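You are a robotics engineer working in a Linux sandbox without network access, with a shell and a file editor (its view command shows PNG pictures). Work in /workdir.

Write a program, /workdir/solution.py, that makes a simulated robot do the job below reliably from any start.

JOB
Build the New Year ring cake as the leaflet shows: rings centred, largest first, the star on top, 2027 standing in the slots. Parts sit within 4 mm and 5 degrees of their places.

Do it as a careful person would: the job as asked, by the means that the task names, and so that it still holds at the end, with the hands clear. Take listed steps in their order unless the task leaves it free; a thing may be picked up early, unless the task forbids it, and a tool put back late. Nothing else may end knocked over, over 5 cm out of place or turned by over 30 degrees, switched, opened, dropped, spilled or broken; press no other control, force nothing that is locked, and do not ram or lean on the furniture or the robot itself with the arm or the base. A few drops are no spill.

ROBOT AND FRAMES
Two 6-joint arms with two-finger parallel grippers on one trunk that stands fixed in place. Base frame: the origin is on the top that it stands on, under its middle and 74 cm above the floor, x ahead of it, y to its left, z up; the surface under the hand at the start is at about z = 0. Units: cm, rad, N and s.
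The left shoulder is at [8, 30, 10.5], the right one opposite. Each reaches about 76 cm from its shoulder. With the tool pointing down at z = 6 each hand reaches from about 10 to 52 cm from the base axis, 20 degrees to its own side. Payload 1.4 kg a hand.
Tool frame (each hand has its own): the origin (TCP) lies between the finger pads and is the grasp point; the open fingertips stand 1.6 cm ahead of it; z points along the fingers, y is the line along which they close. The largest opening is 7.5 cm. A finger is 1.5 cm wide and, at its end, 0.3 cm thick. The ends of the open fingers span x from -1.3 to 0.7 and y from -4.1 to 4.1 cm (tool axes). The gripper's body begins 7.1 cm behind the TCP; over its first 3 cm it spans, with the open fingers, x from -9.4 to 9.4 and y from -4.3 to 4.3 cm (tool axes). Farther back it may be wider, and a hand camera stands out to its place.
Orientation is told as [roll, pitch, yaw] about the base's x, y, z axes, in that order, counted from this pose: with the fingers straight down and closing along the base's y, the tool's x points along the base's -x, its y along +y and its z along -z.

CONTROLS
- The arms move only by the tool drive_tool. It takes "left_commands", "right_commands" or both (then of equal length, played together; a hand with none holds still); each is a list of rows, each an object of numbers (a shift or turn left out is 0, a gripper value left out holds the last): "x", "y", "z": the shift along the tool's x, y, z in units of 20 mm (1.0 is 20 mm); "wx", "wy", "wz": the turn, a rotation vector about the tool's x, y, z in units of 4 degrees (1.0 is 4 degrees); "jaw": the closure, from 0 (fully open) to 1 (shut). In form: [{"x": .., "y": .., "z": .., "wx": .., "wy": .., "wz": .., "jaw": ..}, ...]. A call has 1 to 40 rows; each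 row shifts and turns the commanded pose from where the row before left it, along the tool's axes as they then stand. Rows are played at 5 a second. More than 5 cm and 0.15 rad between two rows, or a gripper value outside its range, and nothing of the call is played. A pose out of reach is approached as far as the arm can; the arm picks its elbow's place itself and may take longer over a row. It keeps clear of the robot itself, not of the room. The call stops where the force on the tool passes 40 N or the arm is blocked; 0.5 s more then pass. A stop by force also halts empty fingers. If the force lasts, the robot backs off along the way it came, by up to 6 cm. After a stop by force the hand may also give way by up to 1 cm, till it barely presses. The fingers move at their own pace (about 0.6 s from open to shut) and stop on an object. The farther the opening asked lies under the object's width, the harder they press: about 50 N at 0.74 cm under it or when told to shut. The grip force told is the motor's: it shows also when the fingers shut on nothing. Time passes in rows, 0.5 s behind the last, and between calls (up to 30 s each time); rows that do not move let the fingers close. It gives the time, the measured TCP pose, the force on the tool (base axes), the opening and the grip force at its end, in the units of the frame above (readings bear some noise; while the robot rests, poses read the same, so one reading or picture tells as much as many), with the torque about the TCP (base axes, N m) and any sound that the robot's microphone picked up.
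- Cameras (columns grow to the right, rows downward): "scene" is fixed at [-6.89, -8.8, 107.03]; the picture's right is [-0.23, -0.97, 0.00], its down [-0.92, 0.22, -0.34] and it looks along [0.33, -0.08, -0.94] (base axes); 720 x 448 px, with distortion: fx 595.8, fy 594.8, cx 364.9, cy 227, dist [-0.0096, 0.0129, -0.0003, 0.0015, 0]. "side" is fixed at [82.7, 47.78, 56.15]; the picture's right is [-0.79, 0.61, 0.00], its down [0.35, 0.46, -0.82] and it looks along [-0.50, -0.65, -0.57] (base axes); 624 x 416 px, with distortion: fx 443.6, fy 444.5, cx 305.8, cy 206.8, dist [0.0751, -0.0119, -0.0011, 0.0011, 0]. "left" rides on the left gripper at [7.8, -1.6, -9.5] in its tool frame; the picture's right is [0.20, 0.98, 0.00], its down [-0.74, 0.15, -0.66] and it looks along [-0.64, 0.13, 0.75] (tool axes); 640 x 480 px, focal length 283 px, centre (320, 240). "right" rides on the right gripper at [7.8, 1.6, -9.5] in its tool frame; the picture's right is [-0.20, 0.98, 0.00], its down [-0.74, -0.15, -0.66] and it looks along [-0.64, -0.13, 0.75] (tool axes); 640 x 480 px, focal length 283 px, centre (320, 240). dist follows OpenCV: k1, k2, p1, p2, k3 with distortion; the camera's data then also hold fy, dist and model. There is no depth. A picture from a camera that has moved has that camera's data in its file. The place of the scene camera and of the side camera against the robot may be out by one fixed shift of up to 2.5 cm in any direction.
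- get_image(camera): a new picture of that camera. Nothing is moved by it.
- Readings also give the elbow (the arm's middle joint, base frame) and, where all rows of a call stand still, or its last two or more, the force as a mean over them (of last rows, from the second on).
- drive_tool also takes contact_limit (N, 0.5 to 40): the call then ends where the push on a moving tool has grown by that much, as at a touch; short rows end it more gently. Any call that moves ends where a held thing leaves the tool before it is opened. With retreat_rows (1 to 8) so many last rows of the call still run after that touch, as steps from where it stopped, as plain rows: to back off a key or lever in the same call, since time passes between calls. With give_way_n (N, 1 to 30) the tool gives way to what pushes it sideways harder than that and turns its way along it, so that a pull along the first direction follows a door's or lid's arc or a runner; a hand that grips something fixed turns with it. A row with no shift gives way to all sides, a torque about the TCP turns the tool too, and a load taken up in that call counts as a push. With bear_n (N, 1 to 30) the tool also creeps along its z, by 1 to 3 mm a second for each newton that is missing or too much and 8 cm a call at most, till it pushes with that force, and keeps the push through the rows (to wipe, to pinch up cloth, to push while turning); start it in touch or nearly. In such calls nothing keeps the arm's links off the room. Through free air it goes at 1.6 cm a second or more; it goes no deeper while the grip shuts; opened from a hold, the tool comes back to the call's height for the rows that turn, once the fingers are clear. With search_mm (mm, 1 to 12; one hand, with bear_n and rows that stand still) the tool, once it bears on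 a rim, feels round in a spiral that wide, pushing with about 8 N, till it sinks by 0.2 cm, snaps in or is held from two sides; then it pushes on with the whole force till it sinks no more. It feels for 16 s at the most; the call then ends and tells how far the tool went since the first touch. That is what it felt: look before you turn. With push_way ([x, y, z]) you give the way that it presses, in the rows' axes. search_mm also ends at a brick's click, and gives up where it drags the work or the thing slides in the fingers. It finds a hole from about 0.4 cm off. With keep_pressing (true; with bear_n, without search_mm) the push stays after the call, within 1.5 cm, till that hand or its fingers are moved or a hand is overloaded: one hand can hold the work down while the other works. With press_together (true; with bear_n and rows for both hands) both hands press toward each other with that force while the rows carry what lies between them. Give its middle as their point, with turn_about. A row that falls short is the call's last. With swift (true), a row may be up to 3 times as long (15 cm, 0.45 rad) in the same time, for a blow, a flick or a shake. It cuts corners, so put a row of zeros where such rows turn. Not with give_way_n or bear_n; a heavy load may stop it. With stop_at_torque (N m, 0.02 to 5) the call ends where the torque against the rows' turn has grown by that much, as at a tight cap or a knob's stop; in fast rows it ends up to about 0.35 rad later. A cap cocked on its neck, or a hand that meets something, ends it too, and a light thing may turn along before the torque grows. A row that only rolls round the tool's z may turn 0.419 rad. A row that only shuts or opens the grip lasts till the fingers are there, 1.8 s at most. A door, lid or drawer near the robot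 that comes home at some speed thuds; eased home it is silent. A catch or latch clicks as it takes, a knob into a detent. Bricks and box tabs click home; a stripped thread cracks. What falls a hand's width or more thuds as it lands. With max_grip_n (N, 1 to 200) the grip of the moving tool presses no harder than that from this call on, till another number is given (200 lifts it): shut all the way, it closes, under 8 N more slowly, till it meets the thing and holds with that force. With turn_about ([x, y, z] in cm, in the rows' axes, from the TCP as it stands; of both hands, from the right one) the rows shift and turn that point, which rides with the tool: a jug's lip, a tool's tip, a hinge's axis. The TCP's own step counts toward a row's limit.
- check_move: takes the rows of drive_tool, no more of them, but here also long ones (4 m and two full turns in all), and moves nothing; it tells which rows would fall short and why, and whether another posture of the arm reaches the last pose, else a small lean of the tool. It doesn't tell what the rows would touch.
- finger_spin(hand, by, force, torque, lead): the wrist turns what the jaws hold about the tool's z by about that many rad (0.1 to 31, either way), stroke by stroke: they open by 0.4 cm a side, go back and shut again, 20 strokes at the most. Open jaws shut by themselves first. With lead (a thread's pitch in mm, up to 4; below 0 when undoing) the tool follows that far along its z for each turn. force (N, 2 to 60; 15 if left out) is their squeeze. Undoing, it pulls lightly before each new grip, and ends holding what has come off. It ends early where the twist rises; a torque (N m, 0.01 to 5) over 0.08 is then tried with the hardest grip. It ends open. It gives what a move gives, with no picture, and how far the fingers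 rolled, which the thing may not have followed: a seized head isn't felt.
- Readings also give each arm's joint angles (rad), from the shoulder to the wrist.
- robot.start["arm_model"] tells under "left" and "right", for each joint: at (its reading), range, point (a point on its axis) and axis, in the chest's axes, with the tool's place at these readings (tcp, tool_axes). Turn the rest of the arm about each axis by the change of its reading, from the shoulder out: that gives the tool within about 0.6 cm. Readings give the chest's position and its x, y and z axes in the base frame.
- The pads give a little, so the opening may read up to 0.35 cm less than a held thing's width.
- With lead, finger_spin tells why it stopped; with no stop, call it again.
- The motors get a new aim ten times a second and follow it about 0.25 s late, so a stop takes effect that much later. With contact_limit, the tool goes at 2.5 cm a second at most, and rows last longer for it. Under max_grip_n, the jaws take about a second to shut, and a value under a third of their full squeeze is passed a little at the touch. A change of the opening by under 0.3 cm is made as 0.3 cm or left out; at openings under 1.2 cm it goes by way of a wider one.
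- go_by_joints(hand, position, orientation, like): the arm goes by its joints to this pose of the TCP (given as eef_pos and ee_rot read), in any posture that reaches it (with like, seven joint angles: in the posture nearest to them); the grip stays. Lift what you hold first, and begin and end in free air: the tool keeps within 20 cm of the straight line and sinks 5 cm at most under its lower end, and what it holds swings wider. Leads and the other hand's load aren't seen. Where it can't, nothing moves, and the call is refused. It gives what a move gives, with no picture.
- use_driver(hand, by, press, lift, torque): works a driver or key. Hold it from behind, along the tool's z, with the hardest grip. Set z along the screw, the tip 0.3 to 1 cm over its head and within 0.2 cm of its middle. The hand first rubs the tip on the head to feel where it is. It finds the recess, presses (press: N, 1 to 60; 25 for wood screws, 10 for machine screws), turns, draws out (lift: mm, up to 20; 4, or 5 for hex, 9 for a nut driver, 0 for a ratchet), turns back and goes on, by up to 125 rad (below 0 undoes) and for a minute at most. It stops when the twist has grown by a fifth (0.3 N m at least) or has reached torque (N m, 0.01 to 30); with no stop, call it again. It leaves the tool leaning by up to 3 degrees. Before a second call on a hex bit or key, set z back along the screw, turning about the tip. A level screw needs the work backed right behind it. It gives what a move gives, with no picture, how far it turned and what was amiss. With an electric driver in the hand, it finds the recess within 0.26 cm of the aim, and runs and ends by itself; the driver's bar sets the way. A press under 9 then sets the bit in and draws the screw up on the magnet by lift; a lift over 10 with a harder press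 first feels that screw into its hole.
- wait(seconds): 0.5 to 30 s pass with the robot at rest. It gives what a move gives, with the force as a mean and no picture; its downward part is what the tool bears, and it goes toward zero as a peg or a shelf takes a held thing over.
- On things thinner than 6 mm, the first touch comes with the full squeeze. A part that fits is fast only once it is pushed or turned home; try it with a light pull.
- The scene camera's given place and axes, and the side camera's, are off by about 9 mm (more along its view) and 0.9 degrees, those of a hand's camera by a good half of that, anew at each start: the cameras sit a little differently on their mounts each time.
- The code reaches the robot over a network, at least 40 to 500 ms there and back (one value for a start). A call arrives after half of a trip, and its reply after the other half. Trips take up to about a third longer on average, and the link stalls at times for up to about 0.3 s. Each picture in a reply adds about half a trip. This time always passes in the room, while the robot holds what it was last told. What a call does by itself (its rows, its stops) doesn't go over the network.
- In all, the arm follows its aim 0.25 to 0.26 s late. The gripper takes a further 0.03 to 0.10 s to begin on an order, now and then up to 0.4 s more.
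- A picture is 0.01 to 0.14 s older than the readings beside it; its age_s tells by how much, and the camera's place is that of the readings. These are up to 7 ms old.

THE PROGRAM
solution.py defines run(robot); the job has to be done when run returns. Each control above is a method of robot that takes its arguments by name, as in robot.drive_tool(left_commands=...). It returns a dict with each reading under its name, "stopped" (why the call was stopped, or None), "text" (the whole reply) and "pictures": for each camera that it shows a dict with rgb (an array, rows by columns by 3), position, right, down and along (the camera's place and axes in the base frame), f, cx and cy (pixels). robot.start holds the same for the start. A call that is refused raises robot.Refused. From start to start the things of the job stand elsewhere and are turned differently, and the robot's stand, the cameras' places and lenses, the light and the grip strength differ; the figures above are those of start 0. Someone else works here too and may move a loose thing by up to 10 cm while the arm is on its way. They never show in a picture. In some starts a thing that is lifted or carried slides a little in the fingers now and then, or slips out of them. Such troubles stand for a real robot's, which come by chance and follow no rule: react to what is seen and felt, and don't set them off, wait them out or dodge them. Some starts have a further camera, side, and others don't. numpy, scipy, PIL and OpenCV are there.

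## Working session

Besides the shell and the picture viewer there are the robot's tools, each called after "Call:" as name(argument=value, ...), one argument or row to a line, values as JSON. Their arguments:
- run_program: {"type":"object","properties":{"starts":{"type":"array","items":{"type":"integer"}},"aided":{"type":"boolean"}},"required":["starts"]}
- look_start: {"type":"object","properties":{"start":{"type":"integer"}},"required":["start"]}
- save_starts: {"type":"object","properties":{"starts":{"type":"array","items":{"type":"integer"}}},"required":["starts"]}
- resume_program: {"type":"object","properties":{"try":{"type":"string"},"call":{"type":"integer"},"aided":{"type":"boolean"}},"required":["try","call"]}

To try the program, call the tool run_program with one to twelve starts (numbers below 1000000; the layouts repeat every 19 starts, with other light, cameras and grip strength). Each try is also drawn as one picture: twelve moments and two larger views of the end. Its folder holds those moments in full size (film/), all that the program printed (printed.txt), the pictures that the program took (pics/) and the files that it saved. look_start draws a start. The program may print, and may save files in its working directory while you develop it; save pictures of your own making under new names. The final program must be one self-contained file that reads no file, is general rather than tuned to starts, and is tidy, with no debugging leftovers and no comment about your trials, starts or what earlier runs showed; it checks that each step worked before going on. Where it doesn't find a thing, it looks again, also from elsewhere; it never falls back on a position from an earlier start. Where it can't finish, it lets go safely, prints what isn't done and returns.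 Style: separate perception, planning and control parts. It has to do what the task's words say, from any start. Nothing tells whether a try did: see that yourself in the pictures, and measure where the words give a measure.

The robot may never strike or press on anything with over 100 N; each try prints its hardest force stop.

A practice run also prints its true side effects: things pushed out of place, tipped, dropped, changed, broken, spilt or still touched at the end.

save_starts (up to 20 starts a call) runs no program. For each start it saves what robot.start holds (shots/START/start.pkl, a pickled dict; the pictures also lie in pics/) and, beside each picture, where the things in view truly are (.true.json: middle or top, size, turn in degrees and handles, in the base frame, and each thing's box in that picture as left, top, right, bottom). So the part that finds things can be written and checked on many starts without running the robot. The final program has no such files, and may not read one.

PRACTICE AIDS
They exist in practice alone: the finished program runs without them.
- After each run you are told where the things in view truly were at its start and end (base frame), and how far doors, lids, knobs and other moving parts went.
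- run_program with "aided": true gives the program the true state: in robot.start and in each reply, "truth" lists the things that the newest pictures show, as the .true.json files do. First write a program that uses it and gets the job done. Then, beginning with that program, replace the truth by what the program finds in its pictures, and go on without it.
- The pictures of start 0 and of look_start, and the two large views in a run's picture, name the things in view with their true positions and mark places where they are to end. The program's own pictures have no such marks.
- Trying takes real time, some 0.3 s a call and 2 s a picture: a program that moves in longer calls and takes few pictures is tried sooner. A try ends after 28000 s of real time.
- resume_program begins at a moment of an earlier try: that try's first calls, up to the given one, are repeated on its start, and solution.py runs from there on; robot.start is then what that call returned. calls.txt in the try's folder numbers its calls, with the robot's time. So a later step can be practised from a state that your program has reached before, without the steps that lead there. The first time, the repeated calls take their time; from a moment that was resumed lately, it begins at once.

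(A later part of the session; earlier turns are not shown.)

View /workdir/v/a.png

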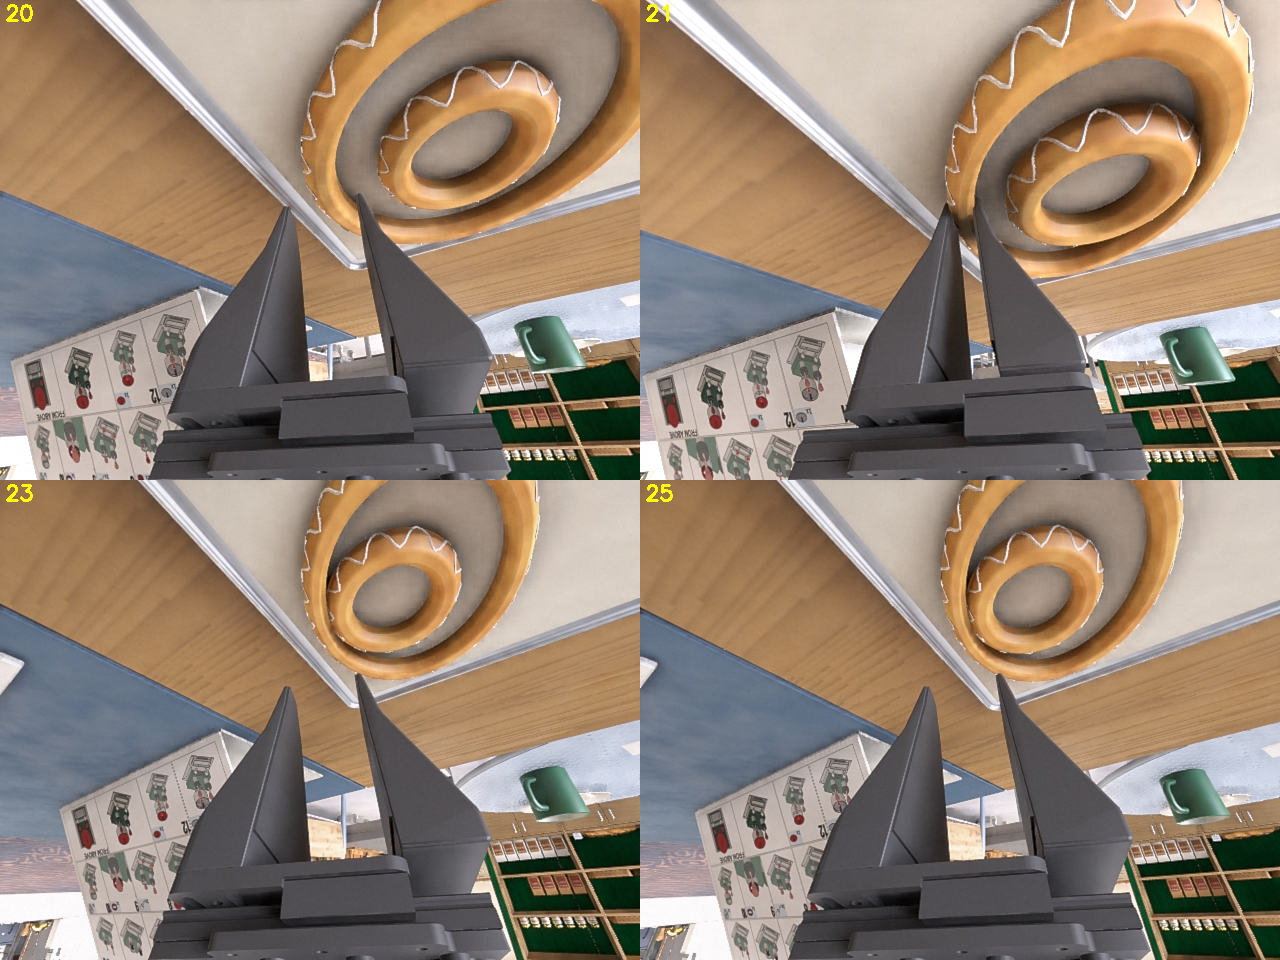

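```bash
cd /workdir && for r in 018_start5 018_start8 019_start17 019_start8; do echo "== $r"; grep -v '^cal' runs/$r/trace.txt | cut -c1-100 | sort | head -60; done
```

```text
== 018_start5
0 0.00   7 1.8 1.46/5  1.43/4  1.40/2  1.40/2  1.40/2  1.40/2  
0 1.05 200 1.0 1.32/18 1.27/5  1.27/6  1.27/5  1.27/6  1.27/5  
0 1.05 200 1.0 1.35/19 1.27/4  1.27/5  1.27/5  1.27/5  1.27/5  
0 1.05 200 1.1 1.32/18 1.27/5  1.27/5  1.27/5  1.27/5  1.27/5  
0 1.10 200 1.1 1.32/16 1.27/4  1.27/5  1.27/5  1.27/5  1.27/5  
0 1.15 200 1.0 1.38/15 1.30/4  1.30/4  1.30/4  1.30/4  1.30/3  
0 1.15 200 1.0 1.38/15 1.32/4  1.30/5  1.30/4  1.30/4  1.30/4  
1 0.00   7 2.5 1.32/4  1.30/4  1.30/3  1.30/3  1.30/3  1.27/2  
1 0.00   7 2.5 1.32/4  1.32/3  1.32/3  1.32/3  1.32/3  1.32/3  
1 1.10 200 1.0 1.27/14 1.22/4  1.22/4  1.22/4  1.22/4  1.22/4  
1 1.10 200 1.0 1.27/14 1.22/4  1.22/4  1.22/4  1.22/4  1.22/4  
1 1.10 200 1.0 1.32/14 1.24/4  1.24/4  1.24/4  1.24/4  1.24/4  
1 1.15 200 1.0 1.30/11 1.24/4  1.24/4  1.24/4  1.24/4  1.24/3  
1 1.15 200 1.0 1.32/10 1.27/4  1.27/3  1.24/3  1.24/3  1.24/4  
2 0.00   6 2.5 1.30/3  1.27/3  1.27/3  1.27/2  1.27/3  1.27/3  
2 0.00   7 2.5 1.32/4  1.32/3  1.30/3  1.30/3  1.30/2  1.30/2  
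2 1.05 200 1.1 1.27/13 1.19/5  1.19/5  1.22/4  1.22/5  1.22/5  
2 1.10 200 1.0 1.30/14 1.19/3  1.19/3  1.22/4  1.22/4  1.22/3  
2 1.10 200 1.0 1.30/14 1.22/4  1.22/4  1.22/4  1.22/4  1.22/4  
2 1.10 200 1.1 1.27/14 1.22/3  1.22/4  1.22/4  1.22/4  1.22/4  
2 1.15 200 1.0 1.32/13 1.24/4  1.24/4  1.24/4  1.24/4  1.24/4  
3 0.00   6 2.5 1.35/3  1.35/2  1.35/2  1.35/3  1.35/3  1.35/2  
3 0.00   7 2.5 1.35/4  1.32/4  1.32/2  1.32/3  1.32/3  1.32/3  
3 1.05 200 1.0 1.27/20 1.19/6  1.22/5  1.22/6  1.22/6  1.22/6  
3 1.05 200 1.1 1.27/18 1.19/5  1.19/6  1.22/6  1.22/6  1.22/6  
3 1.10 200 1.0 1.32/14 1.24/4  1.24/4  1.24/4  1.24/4  1.24/5  
3 1.10 200 1.1 1.30/13 1.24/5  1.24/5  1.24/5  1.24/4  1.24/5  
3 1.15 200 1.0 1.35/13 1.27/4  1.27/4  1.27/4  1.27/4  1.27/3  
4 0.00   6 2.5 1.24/3  1.24/2  1.24/2  1.24/3  1.24/2  1.24/3  
4 0.00   6 2.6 1.22/4  1.22/4  1.22/4  1.22/4  1.22/4  1.22/3  
4 0.00   7 2.0 1.27/8  1.22/3  1.22/4  1.22/3  1.22/3  1.22/4  
4 1.05 200 1.1 1.22/13 1.13/3  1.16/3  1.16/4  1.16/4  1.16/5  
4 1.15 200 1.0 1.27/8  1.19/4  1.19/4  TROUBLE BAD
== 018_start8
0 0.00   7 2.3 1.37/7  1.34/3  1.34/4  1.34/4  1.34/4  1.34/3  
0 1.10 200 0.9 1.32/17 1.29/5  1.29/4  1.29/4  1.26/4  1.26/4  
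0 1.10 200 1.0 1.29/16 1.26/4  1.26/4  1.26/4  1.26/4  1.26/4  
0 1.10 200 1.0 1.32/16 1.26/4  1.26/4  1.26/4  1.26/4  1.26/4  
0 1.10 200 1.7 1.23/9  1.23/5  1.23/5  1.26/5  1.26/5  1.26/5  
0 1.10 200 1.8 1.23/9  1.23/5  1.23/5  1.23/5  1.26/5  1.26/5  
0 1.15 200 1.5 1.26/9  1.26/6  1.26/5  1.26/5  1.26/5  1.26/5  
1 0.00   7 1.8 1.48/4  1.43/3  1.40/3  1.40/2  1.40/2  1.40/2  
1 0.00   7 2.3 1.40/7  1.37/4  1.37/3  1.37/4  1.37/3  1.37/3  
1 1.05 200 0.9 1.29/24 1.29/5  1.29/5  1.29/4  1.29/6  1.29/5  
1 1.10 200 0.9 1.32/23 1.32/5  1.32/5  1.29/5  1.29/5  1.29/4  
1 1.10 200 0.9 1.34/23 1.29/5  1.29/5  1.29/5  1.29/5  1.29/5  
1 1.10 200 1.0 1.32/20 1.29/5  1.29/5  1.29/5  1.29/5  1.29/5  
1 1.15 200 1.2 1.29/17 1.29/5  1.29/5  1.29/5  1.29/5  1.29/5  
2 1.10 200 0.9 1.26/12 TROUBLE BAD
3 1.10 200 1.0 1.23/10 1.18/4  1.18/4  1.18/4  1.18/4  1.18/4  
3 1.15 200 1.2 1.23/9  TROUBLE BAD
4 0.00   6 2.1 1.46/4  1.43/2  1.40/2  1.40/2  1.40/2  1.40/2  
4 1.05 200 1.0 1.26/19 1.23/5  1.23/5  1.23/5  1.23/5  1.23/4  
4 1.05 200 1.5 1.18/13 1.20/5  1.23/6  1.23/5  1.23/5  1.23/5  
4 1.10 200 1.0 1.29/16 1.23/5  1.23/5  1.23/5  1.23/5  1.23/6  
4 1.10 200 1.0 1.29/20 1.26/5  1.26/5  1.26/5  1.26/5  1.26/5  
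4 1.10 200 1.7 1.18/10 1.20/6  1.23/5  1.23/5  1.23/5  1.23/5  
4 1.15 200 1.0 1.29/16 1.26/4  1.26/5  1.26/5  1.26/4  1.26/4  
== 019_start17
0.00  12 f1 r0 1.7 1.39/11 1.34/4  1.33/3  1.33/3  1.33/3  
0.00  12 f1 r1 1.6 1.39/10 1.34/3  1.33/3  1.33/3  1.33/2  
0.00  12 f1 r3 1.9 1.29/13 1.17/2  1.19/2  1.19/3  1.19/3  
0.00  12 f1 r4 1.7 1.39/9  1.33/4  1.33/3  1.33/4  1.33/3  
0.00  12 f1 r5 1.9 1.29/8  1.22/3  1.22/3  1.22/3  1.22/4  
0.00  12 f1 r5 1.9 1.33/8  1.22/3  1.24/3  1.24/3  1.24/3  
0.00  12 f3 r0 2.3 1.38/10 1.33/4  1.33/3  1.31/4  1.31/3  
0.00  12 f3 r4 1.6 1.39/9  1.33/3  1.33/3  1.33/3  1.33/3  
0.00  12 f3 r4 1.7 1.39/9  1.33/3  1.33/3  1.33/3  1.33/3  
0.00  12 f3 r5 1.7 1.33/8  1.26/5  1.26/3  1.24/4  1.24/4  
0.80  10 f1 r1 1.7 1.39/11 1.34/3  1.33/3  1.33/2  1.33/2  
0.80  10 f1 r2 1.6 1.38/10 1.29/3  1.29/4  1.29/3  1.29/4  
0.80  10 f1 r3 1.7 1.26/9  1.19/3  1.19/3  1.19/3  1.19/3  
0.80  10 f1 r4 1.7 1.38/9  1.31/3  1.29/4  1.29/3  1.29/3  
0.80  10 f3 r2 1.6 1.31/10 1.24/3  1.22/3  1.22/3  1.22/3  
0.80  10 f3 r2 2.2 1.34/6  1.31/4  1.29/4  1.29/4  1.28/3  
0.80  10 f3 r5 1.7 1.31/8  1.26/5  1.22/4  1.22/3  1.22/4  
0.80  15 f1 r1 1.7 1.39/10 1.33/4  1.33/3  1.33/3  1.33/3  
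0.80  15 f1 r4 1.6 1.41/10 1.33/3  1.33/3  1.33/3  1.33/3  
0.80  15 f1 r4 1.7 1.38/9  1.29/3  1.29/3  1.29/3  1.29/3  
0.80  15 f1 r6 2.5 1.22/14 1.14/4  1.14/4  1.14/4  1.14/3  
0.80  15 f3 r0 1.7 1.39/11 1.33/4  1.33/3  1.33/3  1.33/3  
0.80  15 f3 r1 1.7 1.39/10 1.33/3  1.33/3  1.33/3  1.33/3  
0.80  15 f3 r2 2.0 1.38/10 1.31/3  1.29/3  1.29/3  1.29/3  
0.80  15 f3 r4 1.7 1.39/9  1.33/3  1.33/3  1.33/3  1.33/4  
0.80  15 f3 r6 1.9 1.22/10 1.00/3  1.02/5  1.02/4  1.02/4  
1.00 200 f1 r2 1.6 1.17/12 1.14/4  1.16/5  1.16/5  1.16/5  
1.00 200 f1 r3 1.3 1.22/13 1.16/4  1.16/4  1.16/4  1.16/4  
1.00 200 f1 r5 1.5 1.17/13 1.16/5  1.17/5  1.17/5  1.17/5  
1.00 200 f3 r1 1.0 1.29/19 1.22/5  1.22/5  1.22/5  1.22/5  
1.00 200 f3 r2 1.0 1.22/18 1.16/5  1.16/4  1.16/5  1.16/5  
1.00 200 f3 r5 1.0 1.22/17 1.17/5  1.17/4  1.17/5  1.17/5  
1.00 200 f3 r5 1.7 1.16/9  1.14/6  1.16/5  1.16/5  1.16/5  
1.05 200 f1 r0 1.0 1.33/20 1.29/5  1.28/5  1.28/4  1.28/4  
1.05 200 f1 r0 1.1 1.33/15 1.28/4  1.28/4  1.28/4  1.28/4  
1.05 200 f1 r0 1.1 1.34/16 1.28/4  1.28/4  1.28/4  1.28/4  
1.05 200 f1 r1 1.1 1.31/14 1.26/4  1.26/4  1.26/4  1.26/5  
1.05 200 f1 r1 1.1 1.33/16 1.26/4  1.26/4  1.26/4  1.26/4  
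1.05 200 f1 r2 1.1 1.26/12 1.19/3  1.19/3  1.19/4  1.19/4  
1.05 200 f1 r3 1.0 1.26/10 1.17/2  1.17/3  1.17/3  1.17/3  
1.05 200 f1 r3 1.1 1.26/12 1.16/3  1.17/3  1.17/4  1.17/4  
1.05 200 f1 r6 1.0 1.16/6  TROUBLE BAD
1.05 200 f3 r0 1.0 1.34/16 1.29/4  1.29/4  1.29/4  1.29/4  
1.05 200 f3 r0 1.7 1.22/9  1.22/5  1.22/5  1.22/5  1.22/5  
1.05 200 f3 r1 1.1 1.34/16 1.28/5  1.28/4  1.28/4  1.28/4  
1.05 200 f3 r2 1.1 1.29/15 1.21/4  1.22/4  1.22/4  1.22/4  
1.05 200 f3 r3 1.0 1.24/12 TROUBLE BAD
1.05 200 f3 r3 1.1 1.22/11 1.16/3  1.16/4  1.16/4  1.16/3  
1.05 200 f3 r4 1.1 1.31/15 1.26/4  1.26/5  1.26/5  1.26/5  
1.05 200 f3 r5 1.0 1.26/11 1.19/4  1.19/4  1.19/4  1.19/5  
{'name': 'almond ring', 'centre': [20.6, 13.9, 1.1], 'size': [8.8, 8.8, 1.4], 'yaw': -86.0, 'tilt': 
== 019_start8
0.00  12 f1 r2 2.0 1.26/12 1.18/3  1.18/3  1.18/3  1.18/3  
0.00  12 f1 r3 1.7 1.23/7  1.18/4  1.18/3  1.18/3  1.18/3  
0.00  12 f1 r3 2.4 1.15/10 1.12/5  1.15/4  1.15/4  1.15/5  
0.00  12 f1 r4 1.6 1.37/9  1.32/4  1.32/3  1.32/3  1.32/4  
0.00  12 f1 r5 1.5 1.26/8  1.18/3  1.18/4  1.18/4  1.18/3  
0.00  12 f1 r5 2.3 1.12/11 1.09/5  1.12/5  1.12/5  1.12/5  
0.00  12 f3 r0 1.6 1.37/10 1.34/4  1.34/4  1.32/3  1.32/3  
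0.00  12 f3 r0 1.6 1.37/10 1.34/4  1.34/4  1.34/4  1.34/3  
0.00  12 f3 r1 2.3 1.23/10 1.18/5  1.18/4  1.18/4  1.18/4  
0.00  12 f3 r2 1.6 1.29/7  1.15/4  1.15/3  1.18/4  1.18/4  
0.00  12 f3 r6 1.8 1.29/7  1.26/5  1.26/5  1.23/5  1.23/4  
0.00  12 f3 r6 2.5 1.23/9  1.23/4  1.23/4  1.23/5  1.23/5  
0.80  10 f1 r3 1.6 1.29/8  1.20/3  1.20/2  1.20/3  1.20/4  
0.80  10 f1 r4 1.6 1.29/9  1.23/4  1.23/4  1.23/3  1.23/3  
0.80  10 f1 r5 1.6 1.26/7  1.18/3  1.18/3  1.18/3  1.18/3  
0.80  10 f1 r6 1.7 1.26/8  1.23/4  1.23/4  1.23/4  1.23/3  
0.80  10 f1 r6 1.8 1.29/7  1.26/3  1.26/4  1.26/3  1.26/4  
0.80  10 f3 r0 2.2 1.37/7  1.34/5  1.32/4  1.32/4  1.29/4  
0.80  10 f3 r1 1.7 1.26/8  1.23/3  1.23/3  1.23/3  1.23/2  
0.80  10 f3 r2 1.5 1.26/9  1.18/3  1.20/3  1.20/4  1.20/3  
0.80  10 f3 r3 1.6 1.26/9  1.20/3  1.20/3  1.20/4  1.20/3  
0.80  10 f3 r3 1.7 1.26/6  1.18/3  1.18/3  1.18/4  1.18/3  
0.80  10 f3 r4 1.8 1.40/6  1.37/4  1.34/3  1.34/3  1.34/3  
0.80  10 f3 r5 1.8 1.20/8  1.15/3  1.15/3  1.15/3  1.15/4  
0.80  15 f1 r1 1.8 1.26/11 1.20/4  1.20/4  1.20/3  1.20/4  
0.80  15 f1 r1 1.9 1.29/9  1.23/4  1.23/3  1.23/4  1.23/3  
0.80  15 f1 r2 2.0 1.26/9  1.18/4  1.18/4  1.18/3  1.18/4  
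0.80  15 f1 r2 2.3 1.15/11 1.12/5  1.12/5  1.15/5  1.15/5  
0.80  15 f1 r3 2.4 1.18/10 1.15/4  1.15/5  1.15/5  1.15/5  
0.80  15 f1 r4 1.6 1.29/10 1.23/3  1.23/3  1.23/4  1.23/3  
0.80  15 f1 r4 2.3 1.20/10 1.18/4  1.18/4  1.18/5  1.18/4  
0.80  15 f3 r2 2.3 1.15/10 1.12/4  1.15/4  1.15/5  1.15/5  
0.80  15 f3 r3 2.0 1.23/9  1.18/3  1.18/3  1.18/3  1.18/3  
0.80  15 f3 r5 2.0 1.29/12 1.23/4  1.23/4  1.23/4  1.23/4  
1.00 200 f1 r0 1.0 1.26/26 1.23/5  1.23/5  1.26/5  1.26/6  
1.00 200 f1 r1 1.2 1.18/16 1.15/4  1.15/4  1.15/5  1.15/4  
1.00 200 f1 r1 1.5 1.15/13 1.12/5  1.12/5  1.15/4  1.15/5  
1.00 200 f1 r3 1.1 1.15/14 1.12/5  1.12/5  1.12/5  1.12/5  
1.00 200 f1 r4 1.1 1.18/18 1.12/5  1.15/5  1.15/5  1.15/5  
1.00 200 f1 r5 1.0 1.15/16 1.12/4  1.12/5  1.09/4  1.12/5  
1.00 200 f1 r6 1.7 1.12/10 1.15/6  1.15/6  1.18/5  1.18/5  
1.00 200 f3 r0 0.9 1.29/26 1.26/5  1.26/6  1.26/6  1.26/6  
1.00 200 f3 r0 1.0 1.26/21 1.23/5  1.23/6  1.23/5  1.26/5  
1.00 200 f3 r2 1.0 1.18/15 1.12/4  1.15/5  1.15/5  1.15/4  
1.00 200 f3 r4 0.9 1.20/16 1.15/5  1.15/4  1.15/5  1.15/5  
1.00 200 f3 r5 1.7 1.09/12 1.12/7  1.12/6  1.12/6  1.12/6  
1.00 200 f3 r6 1.7 1.12/9  1.15/6  1.15/6  1.15/6  1.15/6  
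1.00 200 f3 r6 1.7 1.12/9  1.15/6  1.15/6  1.15/6  1.15/6  
1.05 200 f1 r1 1.0 1.23/14 1.18/4  1.18/4  1.18/4  1.18/4  
1.05 200 f1 r1 1.6 1.18/15 1.15/6  1.15/5  1.15/5  1.15/5  
1.05 200 f1 r2 0.9 1.23/12 1.15/3  1.15/4  1.15/4  1.15/4  
1.05 200 f1 r4 0.9 1.26/17 1.23/5  1.23/4  1.23/5  1.23/5  
1.05 200 f3 r0 1.2 1.29/25 1.26/6  1.26/5  1.26/5  1.26/5  
1.05 200 f3 r0 1.5 1.20/14 1.23/6  1.23/6  1.23/6  1.23/7  
1.05 200 f3 r5 0.9 1.18/13 TROUBLE BAD
1.05 200 f3 r6 1.0 1.20/14 1.15/5  1.18/5  1.18/6  1.18/5  
{'name': 'almond ring', 'centre': [23.7, 13.9, 1.1], 'size': [8.8, 8.8, 1.4], 'yaw': -87.0, 'tilt': 
```

```bash
cd /workdir && for r in 015_start8 016_start8 017_start8; do echo "== $r"; sed -n '/^def main/,$p' runs/$r/solution.py | tail -16 | cut -c1-200; grep -v '^cal' runs/$r/trace.txt | cut -c1-130 | head -24; done; sed -n '66,74p' runs/026_start1/calls.txt
```

```text
== 015_start8
def main(robot):
    L, a, board, parts = prelude(robot)
    rnd = random.Random(int(abs(robot.start['right_eef_pos'][0]) * 100))
    for p in parts[:8]:
        T = goto_ring(a, board, parts, p)
        if T is None: continue
        for k in range(10):
            w0, w1 = rnd.choice((3.0, 2.2, 1.8)), rnd.choice((1.05, 1.1, 1.15, 1.19))
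            a.set_opening(w0); t0 = LAST['time']; S = []; bad = False
            a.set_opening(w1); dt = LAST['time'] - t0
            for n in range(7):
                if n: a.note(robot.wait(seconds=0.5))
                S.append('%.2f/%-2.0f' % (a.opening, LAST['right_grip_force'])); bad |= LAST['right_grip_force'] > 25 or a.opening < w1 - .03 or LAST['right_grip_force'] < .7
            tr(p.level, w0, '%.2f' % w1, '%.1f' % dt, *S, 'BAD' * bad)
            if bad: break
        a.set_opening(3.0); a.line(lifted(T)); a.line(standing_back(T))
0 3.0 1.15 1.6 1.26/13 1.23/9  1.20/8  1.20/8  1.20/8  1.20/8  1.20/8  
0 2.2 1.15 1.0 1.34/16 1.23/11 1.15/2  1.18/3  1.18/4  1.18/4  1.18/4  
0 3.0 1.15 1.1 1.26/12 1.04/50 0.81/49 1.15/0  1.15/1  1.15/1  1.15/0  BAD
1 3.0 1.15 1.0 1.34/16 1.23/10 1.12/48 0.84/50 1.15/2  1.15/1  1.15/1  BAD
2 1.8 1.19 1.0 1.29/6  1.23/4  1.20/3  1.20/4  1.20/3  1.20/3  1.20/3  
2 3.0 1.15 1.0 1.26/8  1.20/5  1.18/4  1.18/4  1.18/4  1.18/4  1.18/3  
2 2.2 1.15 1.2 1.20/10 1.54/5  1.18/1  1.18/0  1.18/0  1.18/0  1.18/0  BAD
3 3.0 1.10 1.0 1.23/12 1.15/7  1.12/6  1.12/6  1.12/6  1.12/6  1.12/6  
3 2.2 1.05 1.0 1.23/14 1.12/9  1.12/8  1.09/7  1.09/8  1.09/8  1.09/8  
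== 016_start8
check ['stopped', 'text', 'every row is in reach', 'truth', 'pictures'] every row is in reach
img ['stopped', 'text', 'taken', 'truth', 'pictures'] taken ['position', 'right', 'down', 'along', 'f', 'cx', 'cy', 'age_s', 'rgb'
200 3.0 1.10:2.97/0 2.20:2.97/0 3.30:2.97/0 4.40:2.97/0
200 2.9 0.70:2.97/0 1.80:2.97/0 2.90:2.97/0 3.90:2.97/0
200 2.8 0.80:2.97/0 1.90:2.97/0 3.00:2.97/0 4.00:2.97/0
200 2.6 1.30:2.55/0 2.40:2.55/0 3.50:2.55/0 4.50:2.55/0
200 2.0 0.80:1.96/0 1.90:1.96/0 2.90:1.96/0 4.00:1.96/0
200 1.9 0.80:1.96/0 1.90:1.96/0 2.90:1.96/0 4.00:1.96/0
200 1.75 0.80:1.65/0 1.80:1.65/0 2.90:1.65/0 4.00:1.65/0
200 1.3 1.30:1.26/0 2.30:1.26/0 3.40:1.26/0 4.50:1.26/0
200 1.22 0.80:1.26/0 1.80:1.26/0 2.90:1.26/0 4.00:1.26/0
200 1.1 1.30:1.15/0 2.30:1.15/0 3.40:1.15/0 4.50:1.15/0
200 1.0 1.30:1.04/0 2.30:1.04/0 3.40:1.04/0 4.40:1.04/0
200 0.9 0.80:1.04/0 1.90:1.04/0 3.00:1.04/0 4.00:1.04/0
200 0.7 1.30:0.76/0 2.40:0.76/0 3.50:0.76/0 4.50:0.76/0
200 0.5 1.30:0.53/0 2.40:0.53/0 3.50:0.53/0 4.50:0.53/0
200 0.3 1.30:0.28/0 2.40:0.28/0 3.50:0.28/0 4.50:0.28/0
200 0 1.30:0.00/38 2.40:0.00/39 3.50:0.00/38 4.50:0.00/38
5 3.0 1.20:3.00/0 2.30:3.00/0 3.30:3.00/0 4.40:3.00/0
5 1.5 1.60:1.40/0 2.70:1.40/0 3.70:1.40/0 4.80:1.40/0
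5 1.4 0.80:1.40/0 1.90:1.40/0 2.90:1.40/0 4.00:1.40/0
5 1.3 0.80:1.40/0 1.80:1.40/0 2.90:1.40/0 4.00:1.40/0
5 1.1 1.30:1.09/0 2.30:1.09/0 3.40:1.09/0 4.50:1.09/0
5 3.0 1.00:3.00/0 2.00:3.00/0 3.10:3.00/0 4.20:3.00/0
== 017_start8
def main(robot):
    L, a, board, parts = prelude(robot)
    for p, modes in zip(parts[:6], [[(0, 6), (0, 6)], [(0, 7.9), (1.15, 200)], [(0, 5), (0, 5)], [(1.15, 200), (1.1, 200)], [(0, 9), (0, 4)], [(0.8, 6), (0.8, 6)]]):
        T = goto_ring(a, board, parts, p)
        if T is None: continue
        for w, lim in modes:
            t0 = LAST['time']
            try: a.set_opening(w, max_grip_n=lim)
            except Trouble as e: tr(e)
            t1 = LAST['time']; first = (a.opening, LAST['right_grip_force'])
            pics = [a.picture() for k in range(26)]
            a.note(robot.drive_tool(right_commands=[{'z': 0.0}])); t2 = LAST['time']
            LOG.append(dict(tag='burst', w=w, lim=lim, first=first, last=(a.opening, LAST['right_grip_force']), t=(t0, t1, t2), pics=pics, mount=a.calibration.mount()))
            tr(p.level, w, lim, t1 - t0, t2 - t1, first, LOG[-1]['last'])
            a.set_opening(3.0, max_grip_n=200); a.note(robot.wait(seconds=2))
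        a.line(lifted(T)); a.line(standing_back(T))
0 0 6 2.5 3.700000000000003 (1.4, 3.3) (1.4, 2.1)
0 0 6 2.3000000000000043 3.6999999999999886 (1.4, 3.0) (1.37, 1.6)
1 0 7.9 1.7000000000000028 3.799999999999997 (1.4, 7.5) (1.23, 6.3)
1 1.15 200 1.0 3.4000000000000057 (1.34, 16.4) (0.87, 49.5)
2 0 5 1.8000000000000114 3.6999999999999886 (1.32, 5.0) (1.18, 2.6)
2 0 5 2.0 3.700000000000017 (1.29, 5.1) (1.12, 5.5)
3 1.15 200 1.0 3.700000000000017 (1.29, 8.0) (1.2, 3.7)
3 1.1 200 1.0 3.6999999999999886 (1.26, 12.3) (1.12, 6.0)
4 0 9 2.0 3.799999999999983 (1.37, 7.7) (1.23, 6.0)
4 0 4 1.8000000000000114 3.6999999999999886 (1.48, 2.4) (1.34, 2.4)
5 0.8 6 2.4000000000000057 3.8000000000000114 (1.37, 2.1) (1.37, 2.1)
5 0.8 6 1.799999999999983 3.6000000000000227 (1.46, 4.0) (1.32, 3.7)
66 125.5 s drive_tool
67 126.7 s drive_tool
68 127.9 s drive_tool
69 129.9 s drive_tool
70 131.4 s drive_tool
71 131.7 s get_image
72 135.0 s drive_tool
73 136.2 s drive_tool
74 138.0 s drive_tool
```

```bash
cd /workdir; ls; ls src dev; wc -l src/*; ls runs 2>/dev/null | tail -20
```

```text
__pycache__
dev
pics
runs
shots
solution.py
src
start0
v
dev:
a1.py
a10.py
a2.py
a3.py
a4.py
a5.py
a6.py
a7.py
a8.py
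a9.py
arm0.py
b1.py
b10.py
b11.py
b12.py
b13.py
b14.py
b15.py
b16.py
b17.py
b18.py
b2.py
b3.py
b4.py
b5.py
b6.py
b7.py
b8.py
b9.py
build.sh
c1.py
c2.py
c3.py
c4.py
cal1.pkl
crop.py
ed.py
exp1.py
exp2.py
exp3.py
exp4.py
finger.pkl
h.py
h_truth.py
kin.py
lib.py
mont.py
r1.py
r2.py
r3.py
r4.py
r5.py
r6.py
s16.pkl
show.py
sum.sh
t1.py
t10.py
t11.py
t12.py
t13.py
t14.py
t2.py
t3.py
t4.py
t5.py
t6.py
t7.py
t8.py
t9.py
t_common.py
trace.txt
v1.py
vis0.py

src:
10_geometry.py
20_arm_model.py
30_parts.py
40_view.py
42_board.py
44_ring.py
46_solid.py
48_parts_seen.py
60_plan.py
70_arm.py
75_handling.py
80_builder.py
  122 src/10_geometry.py
  163 src/20_arm_model.py
  157 src/30_parts.py
  255 src/40_view.py
  113 src/42_board.py
   92 src/44_ring.py
  129 src/46_solid.py
  103 src/48_parts_seen.py
  297 src/60_plan.py
  174 src/70_arm.py
  230 src/75_handling.py
   58 src/80_builder.py
 1893 total
015_start8
016_start8
017_start8
018_start5
018_start8
019_start17
019_start8
020_start14
021_start14
022_start14
023_start16
023_start5
024_start0
025_start1
025_start3
025_start6
026_start1
026_start2
026_start7
026_start9
```

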